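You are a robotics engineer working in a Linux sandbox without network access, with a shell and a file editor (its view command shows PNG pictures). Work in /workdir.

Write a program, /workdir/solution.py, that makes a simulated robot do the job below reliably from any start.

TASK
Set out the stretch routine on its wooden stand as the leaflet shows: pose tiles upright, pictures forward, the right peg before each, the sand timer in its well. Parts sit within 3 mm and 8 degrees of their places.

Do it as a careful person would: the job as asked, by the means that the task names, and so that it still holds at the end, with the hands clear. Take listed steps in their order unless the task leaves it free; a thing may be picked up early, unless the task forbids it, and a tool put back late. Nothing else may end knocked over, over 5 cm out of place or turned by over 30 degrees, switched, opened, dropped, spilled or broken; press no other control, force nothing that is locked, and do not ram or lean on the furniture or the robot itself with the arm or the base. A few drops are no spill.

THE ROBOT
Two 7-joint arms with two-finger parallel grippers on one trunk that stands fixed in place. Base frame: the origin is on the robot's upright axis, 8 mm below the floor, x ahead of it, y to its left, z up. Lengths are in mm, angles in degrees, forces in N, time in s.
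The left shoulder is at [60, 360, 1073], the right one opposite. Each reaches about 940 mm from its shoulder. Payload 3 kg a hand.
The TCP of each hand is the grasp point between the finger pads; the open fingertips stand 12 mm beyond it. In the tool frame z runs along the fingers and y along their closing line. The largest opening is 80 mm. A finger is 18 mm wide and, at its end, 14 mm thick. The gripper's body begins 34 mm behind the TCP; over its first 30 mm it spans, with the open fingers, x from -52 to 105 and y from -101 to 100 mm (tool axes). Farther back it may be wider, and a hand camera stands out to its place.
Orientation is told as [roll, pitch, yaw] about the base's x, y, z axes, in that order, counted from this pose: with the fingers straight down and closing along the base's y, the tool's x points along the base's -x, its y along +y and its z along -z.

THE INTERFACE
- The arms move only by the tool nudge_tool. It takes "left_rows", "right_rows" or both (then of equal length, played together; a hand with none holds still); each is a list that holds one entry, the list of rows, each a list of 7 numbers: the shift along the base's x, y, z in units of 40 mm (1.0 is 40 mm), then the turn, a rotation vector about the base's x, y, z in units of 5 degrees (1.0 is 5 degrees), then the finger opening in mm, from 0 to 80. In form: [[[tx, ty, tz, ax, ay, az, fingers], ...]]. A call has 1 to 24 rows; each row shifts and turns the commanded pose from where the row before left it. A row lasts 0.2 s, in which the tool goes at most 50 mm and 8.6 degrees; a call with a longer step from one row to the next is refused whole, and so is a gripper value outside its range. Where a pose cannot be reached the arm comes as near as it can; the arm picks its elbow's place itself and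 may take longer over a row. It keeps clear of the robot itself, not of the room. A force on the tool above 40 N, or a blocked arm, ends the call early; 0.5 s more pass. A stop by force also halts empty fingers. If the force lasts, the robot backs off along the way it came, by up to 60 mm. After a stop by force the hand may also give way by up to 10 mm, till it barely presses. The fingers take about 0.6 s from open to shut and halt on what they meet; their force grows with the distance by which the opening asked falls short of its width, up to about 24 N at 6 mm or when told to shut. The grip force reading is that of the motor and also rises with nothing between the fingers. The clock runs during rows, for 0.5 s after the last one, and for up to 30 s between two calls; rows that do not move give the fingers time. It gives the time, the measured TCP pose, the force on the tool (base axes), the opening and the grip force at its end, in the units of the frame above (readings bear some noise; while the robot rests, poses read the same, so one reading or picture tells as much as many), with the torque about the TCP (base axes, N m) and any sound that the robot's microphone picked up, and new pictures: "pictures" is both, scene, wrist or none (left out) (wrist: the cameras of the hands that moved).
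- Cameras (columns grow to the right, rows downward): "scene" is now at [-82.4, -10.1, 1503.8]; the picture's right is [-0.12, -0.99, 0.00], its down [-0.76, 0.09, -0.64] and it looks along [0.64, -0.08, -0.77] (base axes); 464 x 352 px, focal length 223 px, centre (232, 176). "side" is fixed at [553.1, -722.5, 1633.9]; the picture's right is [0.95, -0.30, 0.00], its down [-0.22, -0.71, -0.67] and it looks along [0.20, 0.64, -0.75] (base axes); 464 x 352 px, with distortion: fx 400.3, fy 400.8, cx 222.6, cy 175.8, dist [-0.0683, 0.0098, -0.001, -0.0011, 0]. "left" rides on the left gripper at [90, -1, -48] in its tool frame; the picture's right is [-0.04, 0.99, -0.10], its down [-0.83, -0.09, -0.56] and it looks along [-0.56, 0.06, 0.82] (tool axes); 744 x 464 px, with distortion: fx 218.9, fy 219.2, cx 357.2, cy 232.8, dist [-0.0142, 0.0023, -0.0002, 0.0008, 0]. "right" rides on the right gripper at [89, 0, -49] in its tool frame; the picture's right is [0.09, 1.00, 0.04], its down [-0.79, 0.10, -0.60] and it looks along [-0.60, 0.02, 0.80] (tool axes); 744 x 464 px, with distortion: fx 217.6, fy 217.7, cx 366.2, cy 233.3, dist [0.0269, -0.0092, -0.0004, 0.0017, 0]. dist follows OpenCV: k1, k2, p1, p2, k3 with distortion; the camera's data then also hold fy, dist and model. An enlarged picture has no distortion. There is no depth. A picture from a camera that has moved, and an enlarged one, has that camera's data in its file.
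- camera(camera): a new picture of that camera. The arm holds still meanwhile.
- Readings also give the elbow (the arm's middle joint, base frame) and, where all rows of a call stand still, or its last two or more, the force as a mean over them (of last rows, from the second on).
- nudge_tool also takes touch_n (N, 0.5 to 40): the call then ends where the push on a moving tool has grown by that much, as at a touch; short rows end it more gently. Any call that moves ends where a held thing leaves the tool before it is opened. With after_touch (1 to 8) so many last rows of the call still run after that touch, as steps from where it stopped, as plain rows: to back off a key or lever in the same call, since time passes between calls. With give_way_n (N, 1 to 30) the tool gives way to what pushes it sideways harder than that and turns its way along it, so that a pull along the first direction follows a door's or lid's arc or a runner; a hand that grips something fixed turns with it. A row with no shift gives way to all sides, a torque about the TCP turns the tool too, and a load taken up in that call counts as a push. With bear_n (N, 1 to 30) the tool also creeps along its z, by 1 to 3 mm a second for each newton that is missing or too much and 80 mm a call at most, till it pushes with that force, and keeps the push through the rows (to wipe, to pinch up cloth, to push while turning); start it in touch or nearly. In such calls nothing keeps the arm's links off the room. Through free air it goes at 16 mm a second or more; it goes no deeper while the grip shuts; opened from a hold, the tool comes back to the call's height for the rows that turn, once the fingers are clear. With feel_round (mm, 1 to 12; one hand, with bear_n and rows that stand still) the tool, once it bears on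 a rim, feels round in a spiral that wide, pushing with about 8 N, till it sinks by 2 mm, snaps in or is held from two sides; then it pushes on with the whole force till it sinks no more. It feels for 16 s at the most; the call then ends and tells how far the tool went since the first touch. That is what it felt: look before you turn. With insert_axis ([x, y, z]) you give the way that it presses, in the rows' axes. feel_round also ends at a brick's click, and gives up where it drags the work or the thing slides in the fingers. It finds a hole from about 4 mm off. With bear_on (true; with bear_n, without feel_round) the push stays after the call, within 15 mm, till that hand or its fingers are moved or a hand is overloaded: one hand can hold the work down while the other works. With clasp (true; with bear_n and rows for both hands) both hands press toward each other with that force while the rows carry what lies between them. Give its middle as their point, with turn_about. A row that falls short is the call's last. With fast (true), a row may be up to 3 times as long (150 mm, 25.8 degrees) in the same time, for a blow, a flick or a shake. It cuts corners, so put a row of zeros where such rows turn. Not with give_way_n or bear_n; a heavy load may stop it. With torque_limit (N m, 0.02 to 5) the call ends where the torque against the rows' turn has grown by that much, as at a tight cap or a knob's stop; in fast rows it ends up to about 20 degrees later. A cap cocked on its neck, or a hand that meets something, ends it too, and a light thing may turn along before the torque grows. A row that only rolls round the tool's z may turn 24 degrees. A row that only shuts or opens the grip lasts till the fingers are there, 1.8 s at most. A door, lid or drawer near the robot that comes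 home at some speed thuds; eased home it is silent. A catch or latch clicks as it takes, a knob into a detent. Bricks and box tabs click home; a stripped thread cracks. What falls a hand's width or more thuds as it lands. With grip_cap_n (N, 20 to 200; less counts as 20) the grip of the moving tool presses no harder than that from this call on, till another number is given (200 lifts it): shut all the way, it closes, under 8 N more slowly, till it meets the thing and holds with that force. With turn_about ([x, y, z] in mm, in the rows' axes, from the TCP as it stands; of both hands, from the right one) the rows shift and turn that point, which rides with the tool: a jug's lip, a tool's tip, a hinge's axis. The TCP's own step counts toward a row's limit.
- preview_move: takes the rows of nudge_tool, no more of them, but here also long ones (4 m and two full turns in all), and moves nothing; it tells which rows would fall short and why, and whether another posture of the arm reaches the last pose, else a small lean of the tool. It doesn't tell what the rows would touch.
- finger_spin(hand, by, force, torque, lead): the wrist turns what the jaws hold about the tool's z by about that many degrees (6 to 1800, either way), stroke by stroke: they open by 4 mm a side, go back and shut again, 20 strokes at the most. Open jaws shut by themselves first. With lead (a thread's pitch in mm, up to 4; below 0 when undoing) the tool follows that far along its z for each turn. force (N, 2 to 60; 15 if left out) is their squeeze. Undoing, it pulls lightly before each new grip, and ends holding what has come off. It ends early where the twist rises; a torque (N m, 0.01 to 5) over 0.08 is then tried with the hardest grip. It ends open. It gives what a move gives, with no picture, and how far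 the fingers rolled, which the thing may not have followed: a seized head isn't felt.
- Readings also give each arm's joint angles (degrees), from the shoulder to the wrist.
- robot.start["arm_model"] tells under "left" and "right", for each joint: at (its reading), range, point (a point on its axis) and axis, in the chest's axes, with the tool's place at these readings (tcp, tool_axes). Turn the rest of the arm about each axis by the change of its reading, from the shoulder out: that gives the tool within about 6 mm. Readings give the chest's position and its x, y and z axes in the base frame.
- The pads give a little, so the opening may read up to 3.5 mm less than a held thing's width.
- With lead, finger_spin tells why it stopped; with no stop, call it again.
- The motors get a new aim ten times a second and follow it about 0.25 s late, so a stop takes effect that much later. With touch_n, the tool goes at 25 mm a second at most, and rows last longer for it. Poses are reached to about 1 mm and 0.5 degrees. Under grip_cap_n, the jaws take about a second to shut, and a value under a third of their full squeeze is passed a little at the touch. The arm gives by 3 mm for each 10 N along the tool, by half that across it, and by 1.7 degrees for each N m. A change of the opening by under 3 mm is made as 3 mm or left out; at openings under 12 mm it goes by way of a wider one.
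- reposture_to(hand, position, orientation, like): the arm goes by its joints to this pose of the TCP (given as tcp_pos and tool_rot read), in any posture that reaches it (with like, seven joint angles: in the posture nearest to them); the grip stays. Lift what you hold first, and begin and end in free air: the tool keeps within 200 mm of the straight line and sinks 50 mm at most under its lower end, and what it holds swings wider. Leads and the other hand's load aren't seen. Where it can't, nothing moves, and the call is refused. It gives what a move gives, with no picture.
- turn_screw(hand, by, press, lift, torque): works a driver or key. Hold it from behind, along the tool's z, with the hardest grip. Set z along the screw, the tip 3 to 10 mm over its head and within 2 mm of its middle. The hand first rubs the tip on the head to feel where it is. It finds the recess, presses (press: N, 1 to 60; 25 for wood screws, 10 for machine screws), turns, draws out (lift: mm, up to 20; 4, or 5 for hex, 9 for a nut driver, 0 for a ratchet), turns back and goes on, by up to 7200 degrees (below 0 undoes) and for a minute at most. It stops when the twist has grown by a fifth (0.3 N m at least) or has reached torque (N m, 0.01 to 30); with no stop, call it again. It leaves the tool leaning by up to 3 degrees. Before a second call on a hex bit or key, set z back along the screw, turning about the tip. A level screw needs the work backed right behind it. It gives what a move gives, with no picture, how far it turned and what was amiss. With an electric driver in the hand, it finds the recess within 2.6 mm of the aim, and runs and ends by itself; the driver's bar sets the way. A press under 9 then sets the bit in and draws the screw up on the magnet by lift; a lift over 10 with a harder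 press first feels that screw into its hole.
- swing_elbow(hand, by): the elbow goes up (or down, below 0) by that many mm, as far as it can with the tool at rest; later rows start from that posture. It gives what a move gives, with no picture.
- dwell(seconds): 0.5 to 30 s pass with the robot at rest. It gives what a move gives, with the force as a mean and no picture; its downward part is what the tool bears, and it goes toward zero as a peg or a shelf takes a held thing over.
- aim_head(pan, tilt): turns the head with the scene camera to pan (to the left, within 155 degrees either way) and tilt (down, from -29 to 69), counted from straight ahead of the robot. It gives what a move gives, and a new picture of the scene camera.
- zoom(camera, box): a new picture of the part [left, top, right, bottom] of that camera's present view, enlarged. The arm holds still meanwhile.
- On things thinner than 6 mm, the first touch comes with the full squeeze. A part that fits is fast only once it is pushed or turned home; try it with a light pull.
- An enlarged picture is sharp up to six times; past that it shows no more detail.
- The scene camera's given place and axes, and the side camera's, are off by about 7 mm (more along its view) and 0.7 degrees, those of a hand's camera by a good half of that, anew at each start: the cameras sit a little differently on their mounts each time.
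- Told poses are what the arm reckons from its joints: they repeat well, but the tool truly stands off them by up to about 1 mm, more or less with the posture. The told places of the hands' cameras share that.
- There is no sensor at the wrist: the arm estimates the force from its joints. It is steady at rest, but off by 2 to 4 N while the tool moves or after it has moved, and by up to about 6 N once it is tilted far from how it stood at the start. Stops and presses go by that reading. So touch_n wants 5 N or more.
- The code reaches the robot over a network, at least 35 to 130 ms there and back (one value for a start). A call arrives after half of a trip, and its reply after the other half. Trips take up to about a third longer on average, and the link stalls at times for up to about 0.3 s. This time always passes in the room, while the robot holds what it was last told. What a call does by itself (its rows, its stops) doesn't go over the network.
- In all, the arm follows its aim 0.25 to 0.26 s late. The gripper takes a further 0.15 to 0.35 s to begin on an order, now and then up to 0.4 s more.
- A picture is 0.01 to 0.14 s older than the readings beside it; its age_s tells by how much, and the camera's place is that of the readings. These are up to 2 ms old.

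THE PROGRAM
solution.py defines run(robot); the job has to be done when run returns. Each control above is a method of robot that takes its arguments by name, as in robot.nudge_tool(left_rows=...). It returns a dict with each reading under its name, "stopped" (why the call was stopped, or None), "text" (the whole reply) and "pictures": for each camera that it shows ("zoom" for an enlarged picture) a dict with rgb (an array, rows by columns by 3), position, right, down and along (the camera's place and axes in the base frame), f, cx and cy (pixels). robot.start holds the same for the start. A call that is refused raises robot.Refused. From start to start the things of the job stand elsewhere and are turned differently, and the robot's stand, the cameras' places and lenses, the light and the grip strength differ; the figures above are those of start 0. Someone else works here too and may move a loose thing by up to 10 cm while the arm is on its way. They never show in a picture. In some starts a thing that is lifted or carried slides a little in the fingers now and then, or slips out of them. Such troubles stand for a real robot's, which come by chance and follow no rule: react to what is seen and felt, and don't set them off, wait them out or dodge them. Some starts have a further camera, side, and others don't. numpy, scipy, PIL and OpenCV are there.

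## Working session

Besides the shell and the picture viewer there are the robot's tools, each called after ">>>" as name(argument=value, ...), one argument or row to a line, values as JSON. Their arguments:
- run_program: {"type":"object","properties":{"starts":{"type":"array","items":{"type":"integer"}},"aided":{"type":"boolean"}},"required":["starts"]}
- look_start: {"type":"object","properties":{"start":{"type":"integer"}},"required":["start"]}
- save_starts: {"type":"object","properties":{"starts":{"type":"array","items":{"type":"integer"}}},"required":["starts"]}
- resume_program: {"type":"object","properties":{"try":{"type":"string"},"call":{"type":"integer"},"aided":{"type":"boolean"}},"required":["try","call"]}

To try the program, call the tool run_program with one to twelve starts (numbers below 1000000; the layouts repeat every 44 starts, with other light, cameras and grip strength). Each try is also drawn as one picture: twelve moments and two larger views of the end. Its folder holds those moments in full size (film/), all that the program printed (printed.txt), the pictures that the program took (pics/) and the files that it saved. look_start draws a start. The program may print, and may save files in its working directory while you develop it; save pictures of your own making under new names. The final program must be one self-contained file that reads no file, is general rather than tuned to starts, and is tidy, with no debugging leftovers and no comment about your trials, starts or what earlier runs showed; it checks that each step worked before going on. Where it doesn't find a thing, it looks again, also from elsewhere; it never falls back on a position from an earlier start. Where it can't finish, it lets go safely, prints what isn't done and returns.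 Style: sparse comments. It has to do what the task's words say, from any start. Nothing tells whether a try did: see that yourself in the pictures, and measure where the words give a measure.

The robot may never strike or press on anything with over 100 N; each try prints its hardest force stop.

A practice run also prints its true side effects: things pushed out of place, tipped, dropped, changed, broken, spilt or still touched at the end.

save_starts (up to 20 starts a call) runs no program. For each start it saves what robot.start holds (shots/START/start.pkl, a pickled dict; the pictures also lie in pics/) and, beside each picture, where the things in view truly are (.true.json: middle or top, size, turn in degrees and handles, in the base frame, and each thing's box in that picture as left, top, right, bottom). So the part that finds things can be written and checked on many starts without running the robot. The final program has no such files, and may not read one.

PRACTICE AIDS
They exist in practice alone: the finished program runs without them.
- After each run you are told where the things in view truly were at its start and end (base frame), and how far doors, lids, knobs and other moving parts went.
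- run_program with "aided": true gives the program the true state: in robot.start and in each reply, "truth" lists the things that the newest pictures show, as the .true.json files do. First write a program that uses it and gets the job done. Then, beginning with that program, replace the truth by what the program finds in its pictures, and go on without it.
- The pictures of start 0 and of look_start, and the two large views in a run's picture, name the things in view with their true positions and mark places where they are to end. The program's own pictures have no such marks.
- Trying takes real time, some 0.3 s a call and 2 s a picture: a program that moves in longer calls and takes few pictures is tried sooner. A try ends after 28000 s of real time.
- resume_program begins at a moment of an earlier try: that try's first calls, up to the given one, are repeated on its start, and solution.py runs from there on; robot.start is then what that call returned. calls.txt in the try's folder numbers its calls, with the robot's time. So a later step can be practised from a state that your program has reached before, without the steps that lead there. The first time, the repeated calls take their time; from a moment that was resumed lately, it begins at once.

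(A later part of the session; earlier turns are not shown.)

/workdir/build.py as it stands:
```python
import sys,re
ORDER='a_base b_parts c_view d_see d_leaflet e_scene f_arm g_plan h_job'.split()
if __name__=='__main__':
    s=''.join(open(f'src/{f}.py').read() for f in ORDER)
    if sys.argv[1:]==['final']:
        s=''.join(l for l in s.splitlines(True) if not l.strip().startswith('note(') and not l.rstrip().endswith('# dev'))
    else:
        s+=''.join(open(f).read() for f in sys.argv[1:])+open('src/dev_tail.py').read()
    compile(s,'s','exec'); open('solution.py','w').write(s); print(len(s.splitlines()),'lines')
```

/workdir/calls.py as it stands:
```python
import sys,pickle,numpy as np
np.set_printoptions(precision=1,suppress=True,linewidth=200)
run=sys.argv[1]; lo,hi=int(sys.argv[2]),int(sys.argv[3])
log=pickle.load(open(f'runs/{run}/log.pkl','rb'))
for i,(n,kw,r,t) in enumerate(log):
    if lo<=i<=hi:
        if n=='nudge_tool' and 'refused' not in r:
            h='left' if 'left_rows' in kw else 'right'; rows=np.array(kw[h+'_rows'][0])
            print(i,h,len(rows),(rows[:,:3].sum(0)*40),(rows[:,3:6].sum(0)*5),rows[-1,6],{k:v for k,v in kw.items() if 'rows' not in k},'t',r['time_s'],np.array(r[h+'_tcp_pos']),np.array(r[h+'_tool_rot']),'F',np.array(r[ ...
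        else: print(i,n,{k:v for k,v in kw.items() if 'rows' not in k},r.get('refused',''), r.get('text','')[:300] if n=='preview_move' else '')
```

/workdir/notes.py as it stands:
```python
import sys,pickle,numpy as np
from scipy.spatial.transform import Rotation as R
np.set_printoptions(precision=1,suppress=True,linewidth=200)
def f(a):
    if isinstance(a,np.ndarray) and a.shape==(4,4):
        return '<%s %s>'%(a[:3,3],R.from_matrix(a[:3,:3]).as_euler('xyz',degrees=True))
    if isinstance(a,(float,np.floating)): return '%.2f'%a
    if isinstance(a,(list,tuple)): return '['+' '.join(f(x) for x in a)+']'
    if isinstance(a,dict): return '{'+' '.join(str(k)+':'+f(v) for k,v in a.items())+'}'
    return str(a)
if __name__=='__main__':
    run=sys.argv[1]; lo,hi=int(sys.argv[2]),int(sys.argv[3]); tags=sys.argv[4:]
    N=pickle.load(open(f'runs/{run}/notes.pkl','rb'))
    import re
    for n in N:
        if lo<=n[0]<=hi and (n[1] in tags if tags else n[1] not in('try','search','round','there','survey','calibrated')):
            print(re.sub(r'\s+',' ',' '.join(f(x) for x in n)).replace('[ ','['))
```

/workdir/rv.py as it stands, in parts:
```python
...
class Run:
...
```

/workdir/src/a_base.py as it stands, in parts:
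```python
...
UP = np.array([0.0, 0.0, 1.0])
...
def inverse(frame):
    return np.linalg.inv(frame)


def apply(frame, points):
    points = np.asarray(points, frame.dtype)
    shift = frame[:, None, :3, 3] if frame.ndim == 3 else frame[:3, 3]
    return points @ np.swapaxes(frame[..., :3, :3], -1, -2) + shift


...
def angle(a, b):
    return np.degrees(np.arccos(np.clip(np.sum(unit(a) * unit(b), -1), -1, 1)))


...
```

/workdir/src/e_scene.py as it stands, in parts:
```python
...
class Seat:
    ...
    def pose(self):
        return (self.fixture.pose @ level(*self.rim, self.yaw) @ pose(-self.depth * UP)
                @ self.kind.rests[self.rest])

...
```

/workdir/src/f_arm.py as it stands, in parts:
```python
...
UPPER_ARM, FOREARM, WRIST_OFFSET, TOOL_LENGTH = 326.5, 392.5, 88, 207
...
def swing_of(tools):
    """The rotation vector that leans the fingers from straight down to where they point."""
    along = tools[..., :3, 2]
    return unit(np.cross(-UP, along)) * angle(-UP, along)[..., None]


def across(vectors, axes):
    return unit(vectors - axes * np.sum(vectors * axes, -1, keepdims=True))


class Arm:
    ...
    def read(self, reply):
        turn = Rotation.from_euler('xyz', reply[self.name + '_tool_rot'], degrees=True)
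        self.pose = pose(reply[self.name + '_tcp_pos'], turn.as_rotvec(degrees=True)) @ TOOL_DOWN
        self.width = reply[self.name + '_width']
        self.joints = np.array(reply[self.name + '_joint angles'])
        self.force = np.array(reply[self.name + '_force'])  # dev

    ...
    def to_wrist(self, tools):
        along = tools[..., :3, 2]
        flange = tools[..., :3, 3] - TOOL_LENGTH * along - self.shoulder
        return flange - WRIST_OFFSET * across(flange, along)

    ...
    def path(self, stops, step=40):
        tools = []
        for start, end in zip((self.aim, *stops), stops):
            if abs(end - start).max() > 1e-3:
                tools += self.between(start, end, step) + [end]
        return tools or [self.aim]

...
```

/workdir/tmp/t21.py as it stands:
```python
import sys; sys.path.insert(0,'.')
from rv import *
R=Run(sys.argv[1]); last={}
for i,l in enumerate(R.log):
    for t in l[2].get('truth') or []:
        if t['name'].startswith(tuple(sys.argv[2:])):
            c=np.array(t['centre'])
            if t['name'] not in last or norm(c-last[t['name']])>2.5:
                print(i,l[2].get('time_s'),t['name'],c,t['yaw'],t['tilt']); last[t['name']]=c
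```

View /workdir/tmp/a.png

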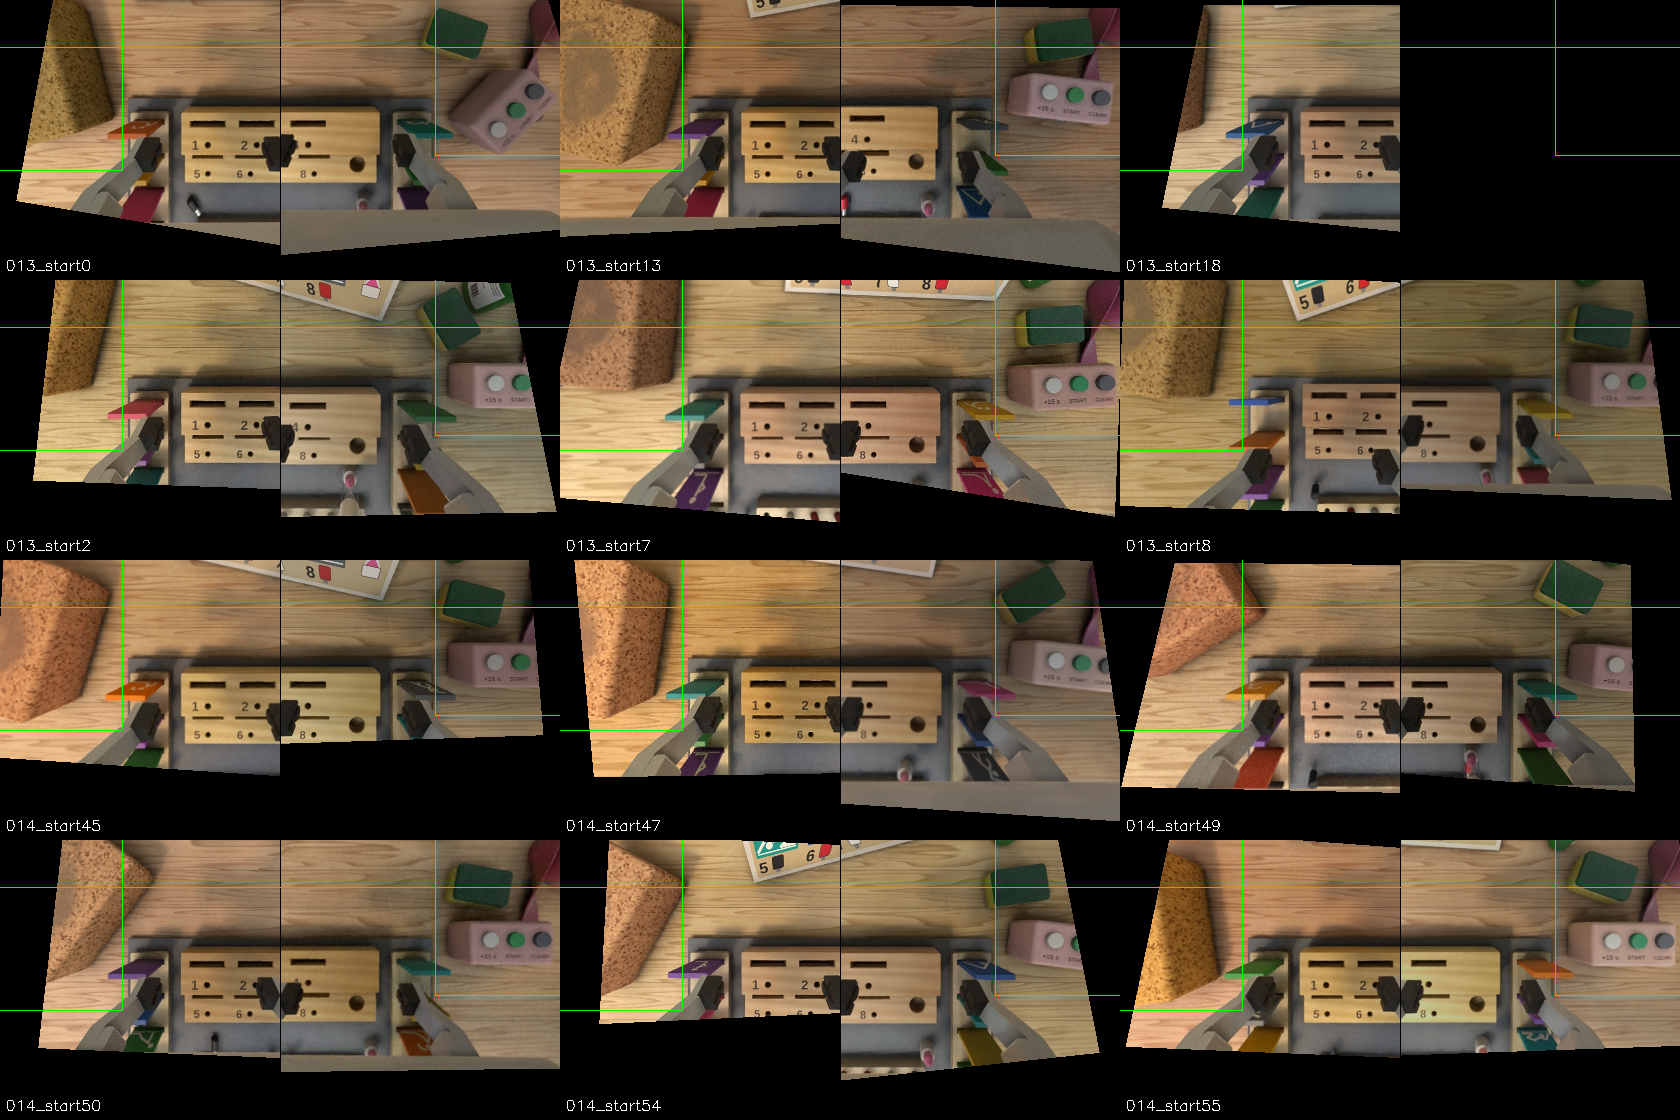

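```bash
cd /workdir && export OMP_NUM_THREADS=1; python calls.py 014_start50 286 306 j | cut -c1-300 | grep -v "camera\|zoom"; cat > tmp/t25.py <<'EOF'
import sys; sys.path.insert(0,'.')
from rv import *
def fk(model,q):
    T=np.eye(4); out=[]
    for at,p,ax,qi in zip(model['at'],model['point'],model['axis'],q):
        out.append((apply(T,p),T[:3,:3]@ax)); T=T@pose(p,np.array(ax)*(qi-at))@pose(-np.array(p))
    return out,apply(T,model['tcp'])
def wrist(model,q,chest):
    J,t=fk(model,q); (p,a),(p2,b)=J[4],J[5]
    return p+a*((p2-p)@a)+chest, J[3][0]+chest
if __name__=='__main__':
  rows=[]
  for run in sorted(glob.glob('runs/01[34]_*')):
    run=run[5:]; R=Run(run); S=R.log[0][2]
    class Rb: start=S
    arms={n:Arm(Rb,n) for n in('left','right')}
    for i,(n,kw,r,_) in enumerate(R.log):
        if n=='nudge_tool' and 'time_s' in r:
            h='left' if 'left_rows' in kw else 'right'; a=arms[h]; a.read(r)
            w,e=wrist(S['arm_model'][h],a.joints,np.array(S['chest position']))
            T=a.pose; fl=T[:3,3]-TOOL_LENGTH*T[:3,2]
            w2=fl-WRIST_OFFSET*pose(turn=swing_of(T))[:3,:3]@across(fl-a.shoulder,UP)
            w1=a.shoulder+a.to_wrist(T)
            L=apply(inverse(R.stand),w)
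            if L[2]<85: print(run,i,h,'lean %.0f'%angle(T[:3,2],-UP),'wrist',L.round(),'elbow',apply(inverse(R.stand),e).round(),(w1-w).round(),(w2-w).round(),(r['stopped'] or '')[28:70])
            rows.append(np.r_[w1-w,w2-w])
  print(np.percentile(abs(np.array(rows)),[50,90,99],axis=0))
EOF
python tmp/t25.py | awk 'NR%3==0 || /block/' | tail -60
```

```text
287 left 24 [  92.1 -151.    96. ] [ 46.1 -43.5 -93.2] 44.0 {} t 596.8 [800.8 100.7 955.4] [ 43.7  -0.6 -89.8] F [-0.5  1.2  3.7] w 50.7  [ 54  46 -38  97  31   6 -83]
288 left 17 [  77.1 -126.4    0. ] [ 78.6 -31.7 -42.3] 44.0 {} t 600.8 [877.7 -25.5 956.1] [  -1.    76.8 -179.1] F [0.7 0.9 5.4] w 50.7  [  59   89  -75   61    6    1 -104]
290 left 7 [  0.  -0. -58.] [-0.1  0.  -0. ] 44.0 {} t 602.7 [877.1 -26.8 914.8] [  -1.    76.8 -179.1] F [0.  1.  5.5] w 50.7 stopped in row 6 (left hand): the arm was blocked; the commanded pose  [ 58  95 -78  57   7   2 -99]
291 left 4 [ 0.  0. 12.] [0. 0. 0.] 44.0 {} t 604.1 [877.2 -26.9 927.2] [  -0.8   76.8 -178.9] F [-0.1  0.1  2.9] w 50.7  [  58   93  -77   59    6    2 -100]
292 left 4 [  0.7   1.2 -14.7] [-0.2  0.1 -0.1] 44.0 {} t 605.6 [877.  -26.5 914.7] [   1.5   76.7 -176.7] F [1.  0.  3.9] w 50.7 stopped in row 4 (left hand): the arm was blocked; the commanded pose  [ 58  94 -77  58   6   2 -99]
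293 left 4 [ 0.  0. 12.] [-0. -0. -0.] 44.0 {} t 606.9 [877.2 -26.1 926.3] [   1.4   76.7 -176.8] F [0.8 0.9 4.3] w 50.7  [  58   93  -76   59    6    1 -100]
294 left 4 [  0.7   0.8 -14.3] [ 0.3  0.  -0.1] 44.0 {} t 608.5 [878.2 -26.  914.2] [   1.6   76.8 -176.6] F [-0.1  0.4  4.7] w 50.7  [ 58  95 -78  57   6   2 -98]
295 left 4 [-0.4  0.4 -2. ] [ 0.4  0.1 -0.1] 44.0 {} t 609.9 [876.8 -26.2 913.9] [  -0.1   77.  -178.2] F [0.  0.3 5.4] w 50.7  [ 58  95 -78  57   6   2 -98]
297 left 4 [  1.    0.6 -15.7] [-0.   0.3 -0.2] 44.0 {} t 611.2 [876.4 -28.1 914.6] [  -0.8   77.1 -179.1] F [0.3 0.5 4.5] w 50.7 stopped in row 3 (left hand): the arm was blocked (forearm on somethin [ 58  95 -78  57   6   2 -98]
298 left 4 [ 0.  0. 12.] [-0.  0. -0.] 44.0 {} t 612.6 [877.5 -27.6 925.2] [  -0.3   77.1 -178.6] F [0.4 1.  3.8] w 50.7  [ 58  93 -77  58   5   2 -99]
299 left 4 [-1.1 -0.5  1.4] [ 0.1  0.  -0. ] 44.0 {} t 614.0 [876.7 -28.2 926.6] [  -0.3   77.1 -178.6] F [0.  1.7 4.8] w 50.7  [ 58  93 -77  59   5   2 -99]
300 left 4 [  1.3   2.5 -14.4] [-0.2  0.4  0.1] 44.0 {} t 615.5 [877.9 -25.1 912.9] [  -0.3   76.6 -178.6] F [1.  0.2 4.2] w 50.7  [ 58  94 -77  57   5   2 -98]
302 left 4 [ -0.   -0.1 -14.2] [-0. -0.  0.] 44.0 {} t 616.8 [877.7 -25.7 912.3] [  -0.1   76.6 -178.3] F [0.1 0.3 5.5] w 50.7 stopped in row 3 (left hand): the arm was blocked (forearm on somethin [ 58  94 -77  57   5   2 -98]
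303 left 4 [ 0.  0. 12.] [ 0. -0.  0.] 44.0 {} t 618.2 [878.3 -26.3 923.6] [  -0.4   76.5 -178.7] F [-0.2  0.   3.8] w 50.7  [ 58  93 -76  58   4   2 -99]
304 left 4 [-0.6  0.6  0.7] [-0.1 -0.1  0.1] 44.0 {} t 619.6 [877.6 -25.6 924.4] [  -0.4   76.5 -178.6] F [0.3 0.3 3.5] w 50.7  [ 58  92 -76  59   4   2 -99]
305 left 16 [-210.7   56.4  -46.4] [ 0.   0.1 -0. ] 44.0 {} t 623.6 [667.   30.9 877.6] [  -0.4   76.5 -178.6] F [-0.3  0.7  4.4] w 50.7  [ 98  94 -72 120   9 -21 -92]
306 left 10 [ -0.   -0.  -29.9] [-0.  0. -0.] 44.0 {'touch_n': 7} t 625.8 [667.5  30.7 857.4] [  -0.3   76.5 -178.5] F [0.3 0.3 6.7] w 50.7 stopped in row 8 (left hand): the force on the tool changed by as much [ 98  97 -72 119  10 -21 -90]
013_start13 620 left lean 65 wrist [-178.  288.   52.] elbow [-460.  478.  248.] [-18. -61.  63.] [-16. -28.  18.] 
[[  7.89  15.93   3.85   8.71  19.21   4.2 ]
```

```bash
cd /workdir && export OMP_NUM_THREADS=1; python tmp/t21.py 014_start55 'left twist' | sed -n '1,6p;$p'; python tmp/t21.py 014_start55 'left twist' | grep "^7[0-9][0-9] "; python tmp/t21.py 014_start59 'right twist' | head -6; python notes.py 014_start55 105 105 try | tail -3;  python notes.py 014_start55 219 219 try | grep orange;  python notes.py 014_start55 745 765 try | grep orange; python notes.py 014_start59 142 333 try | grep yellow; python notes.py 014_start55 640 730 survey | grep -o "^[0-9]* \|\[orange tile[^>]*>"; python summ.py 014_start55 all | tail -12 | cut -c1-200
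```

```text
0 0.0 left twist pose tile [ 847. -101.  857.] -84.0 0
81 161.1 left twist pose tile [ 847. -101.  880.] -84.0 0
83 162.9 left twist pose tile [ 846. -102.  951.] -84.0 0
84 164.2 left twist pose tile [ 796. -105.  864.] -84.0 28
187 356.4 left twist pose tile [ 797. -106.  887.] -83.0 28
189 360.1 left twist pose tile [781. 143. 906.] -83.0 15
854 1517.5 left twist pose tile [820. 221. 890.] -84.0 1
721 1260.8 left twist pose tile [820. 221. 913.] 96.0 180
723 1261.9 left twist pose tile [820. 221. 923.] 96.0 180
724 1263.1 left twist pose tile [820. 225. 898.] 96.0 150
0 0.0 right twist pose tile [ 858. -183.  857.] -84.0 0
115 209.0 right twist pose tile [ 858. -183.  879.] -84.0 0
118 211.8 right twist pose tile [ 858. -183.  928.] -84.0 0
119 213.0 right twist pose tile [ 863. -223.  856.] 96.0 101
342 595.4 right twist pose tile [ 864. -224.  879.] 69.0 100
344 600.9 right twist pose tile [ 789. -193.  937.] 61.0 76
105 try purple tile [0.3 0.2 0.2 0.3 0.2 0.2 0.2 0.3]
105 try orange tile [0.4 0.4 0.4 0.3 0.4 0.4 0.4 0.3]
105 try purple tile [0.4 0.5 0.6 0.4 0.3 0.5 0.5 0.4]
219 try orange tile [0.3 0.7 0.7 0.3 0.3 0.6 0.6 0.3]
745 try orange tile [0.3 0.3]
745 try orange tile [0.3 0.3]
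745 try orange tile [0.3 0.4 0.4 0.4 0.3 0.3 0.3 0.3]
745 try orange tile [0.4 0.4 0. 0. 0.4 0.4 0. 0. ]
142 try yellow tile [0.4 0.3 0.3 0.4 0.4 0.2 0.2 0.3]
142 try yellow tile [0.5 0.5 0.4 0.5 0.4 0.4 0.3 0.4]
333 try yellow tile [0.4 0. 0. 0.4 0.4 0. 0. 0.4]
333 try yellow tile [0.5 0.4 0.5 0.5 0.4 0.4 0.4 0.5]
631 red peg c1.1 r w14 l30 ->stand g(1,12.9) -1 ok
653 white sand timer c1.0 l w26 l30 ->stand g(-0,25.7) -0 ok
674 blue tile c2.2 l w52 l10 ->rack g(0,51.5) 0 ok
691 orange tile c19.9 l w52 l50 ->rack UNREACH
693 purple tile c2.1 l w52 l10 ->rack UNREACH
695 purple tile c2.1 l w52 l10 ->rack g(0,51.5) 0 ok
713 orange tile c24.1 l w52 l50 ->mat g(-0,51.1) (drop) FAIL !726 the orange tile has slipped out of the fingers [survey 745 missing ['orange tile']]
745 blue tile c2.0 l w52 l10 ->stand g(0,51.5) -0 ok
762 purple tile c2.3 l w52 l10 ->stand g(-0,51.5) -0 ok [survey 798 missing []]
798 orange tile c14.8 l w8 l16 ->rack g(1,7.8) 2 ok
816 orange tile c7.5 l w8 l60 ->rack g(-1,8.2) 0 ok
837 orange tile c2.0 l w52 l20 ->stand g(-0,51.9) -1 ok [survey 877 missing []]
```

```bash
cd /workdir && export OMP_NUM_THREADS=1; cat > tmp/t26.py <<'EOF'
import sys; sys.path.insert(0,'.'); sys.path.insert(0,'tmp')
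from t25 import *
for run in sorted(glob.glob('runs/01[234]_*')):
    run=run[5:]; R=Run(run); S=R.log[0][2]
    class Rb: start=S
    arms={n:Arm(Rb,n) for n in('left','right')}
    for i,(n,kw,r,_) in enumerate(R.log):
        if n=='nudge_tool' and 'time_s' in r:
            h='left' if 'left_rows' in kw else 'right'; a=arms[h]; a.read(r); T=a.pose
            if angle(T[:3,2],-UP)>57 and ('touch_n' in kw or r['stopped']):
                w,e=wrist(S['arm_model'][h],a.joints,np.array(S['chest position']))
                K=lambda p:apply(inverse(R.stand),p).round()
                print(run,i,h,'lean %.0f'%angle(T[:3,2],-UP),'tcp',K(T[:3,3]),'wrist',K(w),'elbow',K(e),(r['stopped'] or '')[28:70])
print(S['arm_model']['left']['range'])
EOF
python tmp/t26.py; python -c "
from rv import *
R=Run('014_start50')
print([ (p['call'],p['cam']) for p in R.pics if 286<p['call']<310])
"; ls runs/014_start50/film
```

```text
012_start4 516 right lean 60 tcp [  18. -146.   81.] wrist [-156. -124.  222.] elbow [-452. -310.  401.] 
012_start9 472 left lean 65 tcp [ -3. -79.  39.] wrist [-172.  -65.  187.] elbow [-479.   42.  407.] 
013_start0 479 right lean 65 tcp [ -1. 149.  39.] wrist [-191.  166.  159.] elbow [-494.  -18.  329.] 
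013_start13 185 left lean 60 tcp [ -96. -252.   62.] wrist [-278. -165.  161.] elbow [-602.    3.  307.] 
013_start13 194 left lean 60 tcp [100. -77.  95.] wrist [-100.    1.  163.] elbow [-458.  122.  269.] 
013_start13 420 left lean 60 tcp [-151.  173.   34.] wrist [-234.   36.  192.] elbow [-525.  124.  441.] 
013_start13 496 right lean 75 tcp [ -94. -252.   61.] wrist [-272. -276.  196.] elbow [-520. -367.  486.] 
013_start13 578 right lean 65 tcp [ -2. -75.  39.] wrist [-184. -102.  168.] elbow [-527. -195.  337.] 
013_start13 620 left lean 65 tcp [ -0. 151.  39.] wrist [-178.  288.   52.] elbow [-460.  478.  248.] 
013_start18 222 left lean 60 tcp [ -96. -252.   69.] wrist [-270. -164.  181.] elbow [-530.  112.  286.] 
013_start18 231 left lean 60 tcp [ 74. -77. 109.] wrist [-114.    9.  197.] elbow [-451.  197.  273.] 
013_start18 279 left lean 60 tcp [ -95. -252.   69.] wrist [-268. -165.  185.] elbow [-511.  126.  283.] 
013_start18 289 left lean 60 tcp [ 75.  71. 102.] wrist [-89. 155. 231.] elbow [-439.  261.  374.] 
013_start18 589 right lean 65 tcp [-113.  146.   34.] wrist [-289.   62.  147.] elbow [-629.  -71.  292.] 
013_start8 218 right lean 60 tcp [-95. 251.  70.] wrist [-272.  163.  177.] elbow [-527. -121.  267.] 
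013_start8 227 right lean 60 tcp [ 81. -78. 103.] wrist [ -91. -164.  220.] elbow [-456. -217.  355.] 
013_start8 250 right lean 60 tcp [ 17. -77.  75.] wrist [-127. -127.  240.] elbow [-492. -178.  375.] 
013_start8 259 right lean 60 tcp [ 17. 144.  90.] wrist [-166.   57.  188.] elbow [-475. -171.  270.] 
014_start45 299 left lean 60 tcp [-92. 248.  64.] wrist [-150.  102.  226.] elbow [-444.  179.  474.] 
014_start47 96 left lean 60 tcp [ -96. -252.   69.] wrist [-270. -165.  182.] elbow [-512.  124.  292.] 
014_start47 101 left lean 60 tcp [ -95. -253.   85.] wrist [-270. -165.  196.] elbow [-514.  125.  302.] : the force on the tool changed by as much
014_start47 121 left lean 60 tcp [ -96. -252.   70.] wrist [-270. -165.  182.] elbow [-511.  125.  293.] 
014_start47 131 left lean 60 tcp [100.  71. 103.] wrist [-68. 156. 226.] elbow [-430.  215.  364.] 
014_start49 1113 right lean 61 tcp [26. 71. 62.] wrist [-123.    9.  219.] elbow [-452. -101.  403.] ): the force on the tool changed by as muc
014_start49 1114 right lean 60 tcp [26. 71. 63.] wrist [-123.    9.  219.] elbow [-452. -101.  403.] ): the force on the tool changed by as muc
014_start49 1116 right lean 60 tcp [24. 72. 62.] wrist [-126.   10.  219.] elbow [-453. -100.  405.] ): the force on the tool changed by as muc
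014_start49 1117 right lean 60 tcp [24. 71. 62.] wrist [-124.    8.  219.] elbow [-453. -102.  405.] ): the force on the tool changed by as muc
014_start49 1119 right lean 60 tcp [27. 71. 62.] wrist [-122.    9.  219.] elbow [-451. -102.  402.] ): the force on the tool changed by as muc
014_start49 1120 right lean 60 tcp [27. 71. 62.] wrist [-121.    7.  218.] elbow [-451. -103.  402.] ): the force on the tool changed by as muc
014_start49 1122 right lean 60 tcp [26. 70. 62.] wrist [-123.    8.  219.] elbow [-452. -102.  403.] ): the force on the tool changed by as muc
014_start49 1123 right lean 60 tcp [26. 70. 62.] wrist [-124.    8.  219.] elbow [-452. -102.  404.] ): the force on the tool changed by as muc
014_start49 1125 right lean 60 tcp [26. 72. 62.] wrist [-123.    8.  218.] elbow [-451. -102.  403.] ): the force on the tool changed by as muc
014_start49 1126 right lean 60 tcp [25. 73. 62.] wrist [-124.   10.  218.] elbow [-452. -102.  403.] ): the force on the tool changed by as muc
014_start49 1129 right lean 60 tcp [23. 72. 62.] wrist [-126.   10.  218.] elbow [-453. -101.  405.] ): the force on the tool changed by as muc
014_start49 1130 right lean 61 tcp [22. 72. 62.] wrist [-127.   11.  219.] elbow [-454. -101.  406.] ): the force on the tool changed by as muc
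014_start49 1132 right lean 60 tcp [29. 72. 62.] wrist [-120.    7.  218.] elbow [-449. -104.  401.] ): the force on the tool changed by as muc
014_start49 1133 right lean 60 tcp [29. 72. 62.] wrist [-120.    6.  217.] elbow [-449. -104.  401.] ): the force on the tool changed by as muc
014_start49 1142 right lean 60 tcp [26. 71. 62.] wrist [-123.    9.  218.] elbow [-451. -103.  403.] ): the force on the tool changed by as muc
014_start49 1143 right lean 60 tcp [26. 72. 62.] wrist [-123.    8.  218.] elbow [-451. -103.  404.] ): the force on the tool changed by as muc
014_start49 1145 right lean 60 tcp [24. 72. 62.] wrist [-125.    9.  218.] elbow [-452. -103.  405.] ): the force on the tool changed by as muc
014_start49 1146 right lean 60 tcp [24. 72. 62.] wrist [-125.    9.  218.] elbow [-452. -103.  405.] ): the force on the tool changed by as muc
014_start49 1148 right lean 60 tcp [28. 71. 62.] wrist [-121.    6.  218.] elbow [-449. -105.  402.] ): the force on the tool changed by as muc
014_start49 1149 right lean 60 tcp [27. 71. 62.] wrist [-122.    7.  217.] elbow [-450. -104.  402.] ): the force on the tool changed by as muc
014_start49 1151 right lean 60 tcp [26. 70. 62.] wrist [-123.    7.  218.] elbow [-451. -104.  404.] ): the force on the tool changed by as muc
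014_start49 1152 right lean 60 tcp [26. 70. 62.] wrist [-122.    6.  218.] elbow [-450. -105.  404.] ): the force on the tool changed by as muc
014_start49 1154 right lean 60 tcp [25. 73. 62.] wrist [-125.   10.  217.] elbow [-451. -103.  404.] ): the force on the tool changed by as muc
014_start49 1155 right lean 61 tcp [25. 73. 62.] wrist [-125.   11.  218.] elbow [-451. -103.  404.] ): the force on the tool changed by as muc
014_start49 1157 right lean 60 tcp [23. 71. 62.] wrist [-125.    8.  218.] elbow [-451. -104.  406.] ): the force on the tool changed by as muc
014_start49 1158 right lean 60 tcp [23. 71. 62.] wrist [-126.    9.  219.] elbow [-452. -104.  406.] ): the force on the tool changed by as muc
014_start49 1160 right lean 60 tcp [29. 71. 61.] wrist [-120.    7.  216.] elbow [-448. -105.  401.] ): the force on the tool changed by as muc
014_start49 1161 right lean 60 tcp [29. 71. 61.] wrist [-121.    8.  216.] elbow [-448. -105.  401.] ): the force on the tool changed by as muc
014_start49 1168 right lean 60 tcp [ 26. 145.  62.] wrist [-132.   68.  202.] elbow [-448.  -87.  376.] ): the force on the tool changed by as muc
014_start49 1169 right lean 60 tcp [ 26. 145.  62.] wrist [-133.   69.  202.] elbow [-448.  -87.  375.] ): the force on the tool changed by as muc
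014_start49 1171 right lean 60 tcp [ 24. 145.  62.] wrist [-133.   67.  202.] elbow [-449.  -87.  377.] ): the force on the tool changed by as muc
014_start49 1172 right lean 60 tcp [ 24. 145.  62.] wrist [-133.   68.  202.] elbow [-449.  -87.  377.] ): the force on the tool changed by as muc
014_start49 1174 right lean 60 tcp [ 27. 146.  61.] wrist [-131.   69.  201.] elbow [-448.  -87.  374.] ): the force on the tool changed by as muc
014_start49 1175 right lean 60 tcp [ 27. 146.  62.] wrist [-131.   68.  201.] elbow [-447.  -88.  374.] ): the force on the tool changed by as muc
014_start49 1177 right lean 60 tcp [ 26. 144.  61.] wrist [-133.   68.  202.] elbow [-449.  -87.  376.] ): the force on the tool changed by as muc
014_start49 1178 right lean 60 tcp [ 26. 144.  61.] wrist [-131.   66.  202.] elbow [-448.  -88.  376.] ): the force on the tool changed by as muc
014_start49 1181 right lean 61 tcp [ 25. 148.  61.] wrist [-133.   71.  202.] elbow [-449.  -86.  375.] ): the force on the tool changed by as muc
014_start49 1182 right lean 60 tcp [ 25. 148.  62.] wrist [-133.   71.  201.] elbow [-449.  -87.  375.] ): the force on the tool changed by as muc
014_start49 1184 right lean 60 tcp [ 23. 145.  61.] wrist [-135.   69.  203.] elbow [-450.  -87.  378.] ): the force on the tool changed by as muc
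014_start49 1185 right lean 60 tcp [ 22. 145.  61.] wrist [-135.   69.  203.] elbow [-450.  -86.  378.] ): the force on the tool changed by as muc
014_start49 1188 right lean 60 tcp [ 30. 146.  61.] wrist [-129.   68.  200.] elbow [-446.  -88.  372.] ): the force on the tool changed by as muc
014_start49 1189 right lean 60 tcp [ 29. 146.  61.] wrist [-130.   68.  200.] elbow [-447.  -88.  372.] ): the force on the tool changed by as muc
014_start49 1196 right lean 60 tcp [26. -3. 61.] wrist [-116.  -48.  230.] elbow [-447. -129.  425.] ): the force on the tool changed by as muc
014_start49 1197 right lean 60 tcp [26. -2. 61.] wrist [-116.  -48.  230.] elbow [-447. -129.  425.] ): the force on the tool changed by as muc
014_start49 1199 right lean 60 tcp [24. -3. 61.] wrist [-118.  -47.  229.] elbow [-448. -129.  426.] ): the force on the tool changed by as muc
014_start49 1200 right lean 60 tcp [24. -3. 61.] wrist [-117.  -49.  230.] elbow [-447. -130.  426.] ): the force on the tool changed by as muc
014_start49 1202 right lean 60 tcp [27. -3. 61.] wrist [-115.  -48.  229.] elbow [-446. -131.  424.] ): the force on the tool changed by as muc
014_start49 1203 right lean 60 tcp [27. -2. 61.] wrist [-115.  -48.  228.] elbow [-446. -130.  424.] ): the force on the tool changed by as muc
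014_start49 1205 right lean 60 tcp [25. -5. 61.] wrist [-116.  -50.  230.] elbow [-446. -132.  426.] ): the force on the tool changed by as muc
014_start49 1206 right lean 60 tcp [25. -4. 61.] wrist [-117.  -49.  229.] elbow [-446. -132.  426.] ): the force on the tool changed by as muc
014_start49 1209 right lean 60 tcp [26. -1. 61.] wrist [-117.  -46.  228.] elbow [-446. -131.  425.] ): the force on the tool changed by as muc
014_start49 1210 right lean 60 tcp [26. -0. 61.] wrist [-118.  -46.  228.] elbow [-446. -131.  425.] ): the force on the tool changed by as muc
014_start49 1212 right lean 60 tcp [22. -3. 61.] wrist [-119.  -49.  230.] elbow [-447. -133.  428.] ): the force on the tool changed by as muc
014_start49 1213 right lean 60 tcp [23. -3. 61.] wrist [-119.  -49.  230.] elbow [-447. -133.  428.] ): the force on the tool changed by as muc
014_start49 1215 right lean 60 tcp [28. -3. 61.] wrist [-113.  -51.  229.] elbow [-444. -134.  424.] ): the force on the tool changed by as muc
014_start49 1216 right lean 60 tcp [29. -3. 61.] wrist [-114.  -50.  229.] elbow [-444. -134.  424.] ): the force on the tool changed by as muc
014_start49 1220 right lean 60 tcp [-11.  36.  63.] wrist [-155.  -13.  229.] elbow [-466. -119.  443.] ): the force on the tool changed by as muc
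014_start49 1277 right lean 60 tcp [26. 71. 85.] wrist [-128.   -2.  232.] elbow [-431. -161.  425.] ): the force on the tool changed by as muc
014_start49 1280 right lean 60 tcp [24. 72. 85.] wrist [-131.    0.  231.] elbow [-432. -159.  426.] ): the force on the tool changed by as muc
014_start49 1282 right lean 60 tcp [27. 71. 85.] wrist [-127.   -1.  231.] elbow [-431. -160.  423.] ): the force on the tool changed by as muc
014_start49 1284 right lean 60 tcp [26. 70. 85.] wrist [-128.   -3.  231.] elbow [-431. -161.  425.] ): the force on the tool changed by as muc
014_start49 1286 right lean 60 tcp [26. 73. 84.] wrist [-129.   -0.  230.] elbow [-432. -159.  424.] ): the force on the tool changed by as muc
014_start49 1288 right lean 60 tcp [23. 71. 85.] wrist [-131.   -1.  232.] elbow [-433. -159.  427.] ): the force on the tool changed by as muc
014_start49 1290 right lean 60 tcp [29. 72. 84.] wrist [-126.   -1.  230.] elbow [-430. -159.  422.] ): the force on the tool changed by as muc
014_start49 1297 right lean 60 tcp [ 26. 145.  84.] wrist [-135.   67.  220.] elbow [-429. -129.  392.] ): the force on the tool changed by as muc
014_start49 1299 right lean 60 tcp [ 24. 145.  84.] wrist [-137.   66.  221.] elbow [-430. -129.  394.] ): the force on the tool changed by as muc
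014_start49 1301 right lean 61 tcp [ 27. 145.  84.] wrist [-135.   67.  219.] elbow [-430. -127.  392.] ): the force on the tool changed by as muc
014_start49 1303 right lean 60 tcp [ 26. 144.  84.] wrist [-134.   64.  220.] elbow [-429. -129.  393.] ): the force on the tool changed by as muc
014_start49 1306 right lean 61 tcp [ 26. 148.  84.] wrist [-136.   69.  219.] elbow [-430. -126.  391.] ): the force on the tool changed by as muc
014_start49 1308 right lean 60 tcp [ 23. 145.  84.] wrist [-136.   64.  221.] elbow [-431. -128.  395.] ): the force on the tool changed by as muc
014_start49 1311 right lean 60 tcp [ 30. 146.  84.] wrist [-132.   67.  218.] elbow [-429. -126.  388.] ): the force on the tool changed by as muc
014_start49 1319 right lean 60 tcp [26. 71. 84.] wrist [-128.   -1.  231.] elbow [-434. -153.  424.] ): the force on the tool changed by as muc
014_start49 1321 right lean 60 tcp [24. 71. 84.] wrist [-129.   -1.  232.] elbow [-435. -153.  426.] ): the force on the tool changed by as muc
014_start49 1323 right lean 60 tcp [27. 72. 84.] wrist [-127.   -1.  231.] elbow [-434. -153.  423.] ): the force on the tool changed by as muc
014_start49 1325 right lean 60 tcp [26. 70. 84.] wrist [-127.   -2.  231.] elbow [-434. -153.  424.] ): the force on the tool changed by as muc
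014_start49 1327 right lean 60 tcp [26. 73. 83.] wrist [-129.    2.  230.] elbow [-434. -151.  423.] ): the force on the tool changed by as muc
014_start49 1329 right lean 60 tcp [23. 70. 83.] wrist [-131.    0.  231.] elbow [-436. -152.  426.] ): the force on the tool changed by as muc
014_start49 1330 right lean 60 tcp [23. 71. 82.] wrist [-130.   -0.  231.] elbow [-436. -152.  426.] ): the force on the tool changed by as muc
014_start49 1332 right lean 60 tcp [29. 71. 82.] wrist [-125.   -2.  230.] elbow [-433. -152.  421.] ): the force on the tool changed by as muc
014_start49 1333 right lean 60 tcp [29. 71. 82.] wrist [-125.   -0.  229.] elbow [-433. -151.  421.] ): the force on the tool changed by as muc
014_start49 1341 right lean 60 tcp [23. -2. 81.] wrist [-125.  -62.  239.] elbow [-438. -178.  446.] ): the force on the tool changed by as muc
014_start49 1342 right lean 60 tcp [23. -2. 81.] wrist [-124.  -63.  240.] elbow [-438. -178.  446.] ): the force on the tool changed by as muc
014_start49 1345 right lean 60 tcp [21. -2. 80.] wrist [-126.  -63.  239.] elbow [-439. -178.  447.] ): the force on the tool changed by as muc
014_start49 1346 right lean 60 tcp [22. -2. 79.] wrist [-126.  -60.  238.] elbow [-439. -177.  446.] ): the force on the tool changed by as muc
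014_start49 1349 right lean 60 tcp [24. -2. 78.] wrist [-123.  -63.  237.] elbow [-437. -178.  444.] ): the force on the tool changed by as muc
014_start49 1350 right lean 61 tcp [26. -2. 77.] wrist [-123.  -61.  234.] elbow [-436. -177.  442.] ): the force on the tool changed by as muc
014_start49 1409 right lean 75 tcp [ 26. 145.  85.] wrist [-165.   63.  169.] elbow [-547.   18.  251.] ): the force on the tool changed by as muc
014_start49 1410 right lean 75 tcp [ 26. 145.  85.] wrist [-165.   62.  169.] elbow [-547.   18.  251.] ): the force on the tool changed by as muc
014_start49 1412 right lean 75 tcp [ 25. 146.  85.] wrist [-167.   64.  170.] elbow [-549.   19.  251.] ): the force on the tool changed by as muc
014_start49 1413 right lean 75 tcp [ 25. 146.  85.] wrist [-166.   64.  170.] elbow [-548.   19.  252.] ): the force on the tool changed by as muc
014_start49 1416 right lean 75 tcp [ 28. 145.  85.] wrist [-164.   64.  170.] elbow [-545.   17.  252.] ): the force on the tool changed by as muc
014_start49 1417 right lean 75 tcp [ 28. 145.  85.] wrist [-164.   63.  170.] elbow [-545.   17.  253.] ): the force on the tool changed by as muc
014_start49 1419 right lean 75 tcp [ 26. 144.  85.] wrist [-165.   63.  170.] elbow [-546.   18.  253.] ): the force on the tool changed by as muc
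014_start49 1420 right lean 75 tcp [ 26. 144.  85.] wrist [-166.   63.  169.] elbow [-548.   19.  250.] ): the force on the tool changed by as muc
014_start49 1422 right lean 75 tcp [ 26. 147.  85.] wrist [-164.   65.  171.] elbow [-545.   18.  254.] ): the force on the tool changed by as muc
014_start49 1423 right lean 75 tcp [ 26. 146.  85.] wrist [-165.   64.  170.] elbow [-547.   18.  251.] ): the force on the tool changed by as muc
014_start49 1426 right lean 75 tcp [ 22. 145.  87.] wrist [-169.   65.  172.] elbow [-551.   21.  253.] ): the force on the tool changed by as muc
014_start49 1427 right lean 75 tcp [ 23. 145.  87.] wrist [-168.   64.  173.] elbow [-550.   20.  253.] ): the force on the tool changed by as muc
014_start49 1429 right lean 75 tcp [ 29. 146.  87.] wrist [-163.   65.  173.] elbow [-544.   17.  255.] ): the force on the tool changed by as muc
014_start49 1436 right lean 75 tcp [ 26. 145.  87.] wrist [-165.   64.  173.] elbow [-547.   18.  253.] ): the force on the tool changed by as muc
014_start49 1438 right lean 75 tcp [ 25. 145.  87.] wrist [-166.   64.  175.] elbow [-547.   19.  257.] ): the force on the tool changed by as muc
014_start49 1439 right lean 75 tcp [ 24. 146.  87.] wrist [-167.   66.  174.] elbow [-549.   19.  254.] ): the force on the tool changed by as muc
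014_start49 1441 right lean 75 tcp [ 28. 145.  87.] wrist [-162.   63.  175.] elbow [-544.   17.  255.] ): the force on the tool changed by as muc
014_start49 1442 right lean 75 tcp [ 29. 145.  87.] wrist [-162.   64.  175.] elbow [-544.   17.  255.] ): the force on the tool changed by as muc
014_start49 1445 right lean 75 tcp [ 26. 143.  87.] wrist [-165.   63.  174.] elbow [-547.   19.  253.] ): the force on the tool changed by as muc
014_start49 1446 right lean 75 tcp [ 26. 143.  87.] wrist [-164.   63.  176.] elbow [-546.   18.  257.] ): the force on the tool changed by as muc
014_start49 1448 right lean 75 tcp [ 26. 147.  87.] wrist [-165.   67.  175.] elbow [-546.   18.  255.] ): the force on the tool changed by as muc
014_start49 1449 right lean 75 tcp [ 25. 148.  87.] wrist [-165.   67.  175.] elbow [-546.   18.  255.] ): the force on the tool changed by as muc
014_start49 1451 right lean 75 tcp [ 23. 145.  87.] wrist [-168.   66.  175.] elbow [-550.   20.  254.] ): the force on the tool changed by as muc
014_start49 1452 right lean 75 tcp [ 23. 145.  87.] wrist [-166.   64.  176.] elbow [-548.   19.  255.] ): the force on the tool changed by as muc
014_start49 1454 right lean 75 tcp [ 29. 145.  87.] wrist [-161.   65.  176.] elbow [-543.   16.  256.] ): the force on the tool changed by as muc
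014_start49 1455 right lean 75 tcp [ 29. 145.  87.] wrist [-161.   65.  176.] elbow [-542.   16.  256.] ): the force on the tool changed by as muc
014_start49 1462 right lean 75 tcp [26. 71. 87.] wrist [-164.   -5.  181.] elbow [-553.   19.  230.] ): the force on the tool changed by as muc
014_start49 1463 right lean 75 tcp [26. 71. 87.] wrist [-163.   -7.  181.] elbow [-552.   19.  228.] ): the force on the tool changed by as muc
014_start49 1466 right lean 75 tcp [25. 71. 86.] wrist [-164.   -7.  181.] elbow [-553.   19.  229.] ): the force on the tool changed by as muc
014_start49 1467 right lean 75 tcp [24. 71. 86.] wrist [-165.   -6.  180.] elbow [-554.   20.  228.] ): the force on the tool changed by as muc
014_start49 1469 right lean 75 tcp [28. 71. 86.] wrist [-162.   -6.  179.] elbow [-551.   18.  227.] ): the force on the tool changed by as muc
014_start49 1470 right lean 75 tcp [28. 71. 86.] wrist [-160.   -7.  182.] elbow [-549.   18.  231.] ): the force on the tool changed by as muc
014_start49 1472 right lean 75 tcp [26. 69. 86.] wrist [-163.   -7.  180.] elbow [-552.   19.  226.] ): the force on the tool changed by as muc
014_start49 1473 right lean 75 tcp [26. 69. 86.] wrist [-163.   -7.  180.] elbow [-552.   19.  227.] ): the force on the tool changed by as muc
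014_start49 1475 right lean 75 tcp [26. 73. 86.] wrist [-162.   -5.  181.] elbow [-551.   18.  231.] ): the force on the tool changed by as muc
014_start49 1476 right lean 75 tcp [27. 73. 86.] wrist [-161.   -6.  181.] elbow [-550.   18.  231.] ): the force on the tool changed by as muc
014_start49 1478 right lean 75 tcp [23. 71. 86.] wrist [-167.   -6.  179.] elbow [-556.   20.  224.] ): the force on the tool changed by as muc
014_start49 1479 right lean 75 tcp [23. 71. 86.] wrist [-166.   -6.  181.] elbow [-555.   20.  228.] ): the force on the tool changed by as muc
014_start49 1482 right lean 75 tcp [29. 71. 86.] wrist [-160.   -6.  180.] elbow [-549.   17.  230.] ): the force on the tool changed by as muc
014_start49 1483 right lean 75 tcp [29. 71. 86.] wrist [-160.   -6.  180.] elbow [-549.   18.  230.] ): the force on the tool changed by as muc
014_start49 1490 right lean 75 tcp [ 27. 145.  86.] wrist [-164.   67.  177.] elbow [-545.   18.  256.] ): the force on the tool changed by as muc
014_start49 1491 right lean 75 tcp [ 26. 145.  86.] wrist [-163.   66.  177.] elbow [-545.   18.  255.] ): the force on the tool changed by as muc
014_start49 1493 right lean 75 tcp [ 25. 146.  86.] wrist [-164.   66.  178.] elbow [-546.   18.  257.] ): the force on the tool changed by as muc
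014_start49 1494 right lean 75 tcp [ 24. 146.  86.] wrist [-165.   66.  178.] elbow [-547.   18.  257.] ): the force on the tool changed by as muc
014_start49 1496 right lean 75 tcp [ 28. 145.  86.] wrist [-162.   66.  178.] elbow [-544.   17.  256.] ): the force on the tool changed by as muc
014_start49 1497 right lean 75 tcp [ 27. 145.  86.] wrist [-162.   66.  178.] elbow [-544.   17.  256.] ): the force on the tool changed by as muc
014_start49 1499 right lean 75 tcp [ 26. 144.  86.] wrist [-164.   67.  178.] elbow [-546.   18.  257.] ): the force on the tool changed by as muc
014_start49 1500 right lean 75 tcp [ 26. 143.  86.] wrist [-164.   65.  177.] elbow [-546.   18.  254.] ): the force on the tool changed by as muc
014_start50 227 left lean 61 tcp [-28. 255.  93.] wrist [-108.   93.  228.] elbow [-472.  140.  369.] : the force on the tool passed its limit a
014_start50 235 left lean 60 tcp [-54. 252.  93.] wrist [-200.  310.  254.] elbow [-494.  411.  494.] 
014_start50 236 left lean 60 tcp [-55. 251.  92.] wrist [-201.  309.  253.] elbow [-494.  410.  494.] : the force on the tool changed by as much
014_start50 290 left lean 77 tcp [ 88. -79. 112.] wrist [-117.    7.  145.] elbow [-489.  102.  227.] : the arm was blocked; the commanded pose 
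014_start50 292 left lean 77 tcp [ 88. -78. 112.] wrist [-117.    7.  145.] elbow [-489.  101.  228.] : the arm was blocked; the commanded pose 
014_start50 297 left lean 77 tcp [ 87. -80. 111.] wrist [-116.    8.  145.] elbow [-488.  103.  226.] : the arm was blocked (forearm on somethin
014_start50 302 left lean 77 tcp [ 89. -78. 109.] wrist [-115.    9.  145.] elbow [-487.  103.  228.] : the arm was blocked (forearm on somethin
014_start50 306 left lean 77 tcp [-120.  -15.   54.] wrist [-321.   72.  102.] elbow [-694.   12.  208.] : the force on the tool changed by as much
014_start50 665 left lean 65 tcp [-113. -150.   34.] wrist [-291. -126.  170.] elbow [-559.   69.  381.] 
014_start50 778 left lean 66 tcp [-113. -150.   33.] wrist [-291. -125.  168.] elbow [-570.   60.  375.] 
014_start50 893 right lean 70 tcp [ -73. -252.   47.] wrist [-239. -280.  195.] elbow [-491. -373.  482.] 
014_start55 628 left lean 65 tcp [-1. -7. 39.] wrist [-173.  -32.  181.] elbow [-484.   47.  407.] 
014_start55 629 left lean 65 tcp [-1. -7. 39.] wrist [-173.  -32.  181.] elbow [-484.   47.  407.] : the force on the tool changed by as much
014_start55 823 left lean 60 tcp [-87. 252.  39.] wrist [-246.  329.  177.] elbow [-487.  539.  406.] 
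014_start56 176 right lean 60 tcp [-51.  37.  63.] wrist [-129. -123.  201.] elbow [-452. -261.  377.] ): the force on the tool changed by as muc
014_start56 228 left lean 60 tcp [ 36. -77.  76.] wrist [-148.    8.  173.] elbow [-468.  221.  256.] 
014_start56 238 left lean 60 tcp [100.  71. 104.] wrist [-82. 158. 203.] elbow [-439.  277.  315.] 
014_start56 298 right lean 60 tcp [37. 70. 74.] wrist [-133.  -16.  194.] elbow [-472. -160.  330.] 
014_start56 497 right lean 75 tcp [-104.  252.   62.] wrist [-300.  166.  130.] elbow [-637.   -7.  234.] 
014_start56 498 right lean 75 tcp [-104.  252.   60.] wrist [-300.  166.  128.] elbow [-636.   -7.  233.] ): the force on the tool changed by as muc
014_start56 893 left lean 65 tcp [ -1. 141.  39.] wrist [-178.  119.  176.] elbow [-492.  224.  386.] 
014_start56 894 left lean 65 tcp [ -1. 141.  39.] wrist [-178.  118.  177.] elbow [-492.  225.  386.] : the force on the tool changed by as much
014_start59 395 left lean 60 tcp [ -88. -255.   40.] wrist [-263. -168.  151.] elbow [-545.   62.  299.] 
014_start59 494 right lean 60 tcp [-90. 250.  74.] wrist [-176.   61.  161.] elbow [-413. -233.  269.] ): the force on the tool changed by as muc
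014_start59 496 right lean 60 tcp [-90. 247.  74.] wrist [-175.   59.  163.] elbow [-412. -234.  272.] ): the force on the tool changed by as muc
014_start59 498 right lean 60 tcp [-88. 250.  75.] wrist [-174.   62.  162.] elbow [-414. -230.  270.] ): the force on the tool changed by as muc
014_start59 500 right lean 60 tcp [-87. 248.  75.] wrist [-174.   60.  163.] elbow [-414. -231.  271.] ): the force on the tool changed by as muc
014_start59 502 right lean 60 tcp [-91. 249.  65.] wrist [-177.   61.  155.] elbow [-414. -231.  268.] 
014_start59 615 left lean 66 tcp [ -5. 136.  55.] wrist [-170.  103.  204.] elbow [-448.  210.  461.] 
014_start59 616 left lean 65 tcp [ -4. 136.  55.] wrist [-170.  104.  203.] elbow [-448.  209.  460.] : the force on the tool changed by as much
014_start59 1301 right lean 65 tcp [-31. 142.  39.] wrist [-229.   57.  103.] elbow [-579.  -51.  244.] 
014_start59 1302 right lean 65 tcp [-30. 142.  39.] wrist [-229.   57.  103.] elbow [-579.  -51.  244.] ): the force on the tool changed by as muc
014_start59 1404 right lean 65 tcp [-30.  70.  40.] wrist [-214.   38.  166.] elbow [-547.  -80.  336.] 
014_start59 1405 right lean 65 tcp [-29.  70.  40.] wrist [-213.   38.  165.] elbow [-547.  -80.  335.] ): the force on the tool changed by as muc
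[[-164.0, 164.0], [-99.0, 99.0], [-164.0, 164.0], [6.0, 174.0], [-164.0, 164.0], [-33.0, 179.0], [-209.0, 119.0]]
[(289, 'left'), (296, 'left'), (301, 'left')]
00_0s.png
01_47s.png
02_113s.png
03_157s.png
04_281s.png
05_437s.png
06_641s.png
07_815s.png
08_1006s.png
09_1182s.png
10_1409s.png
11_1621s.png
```

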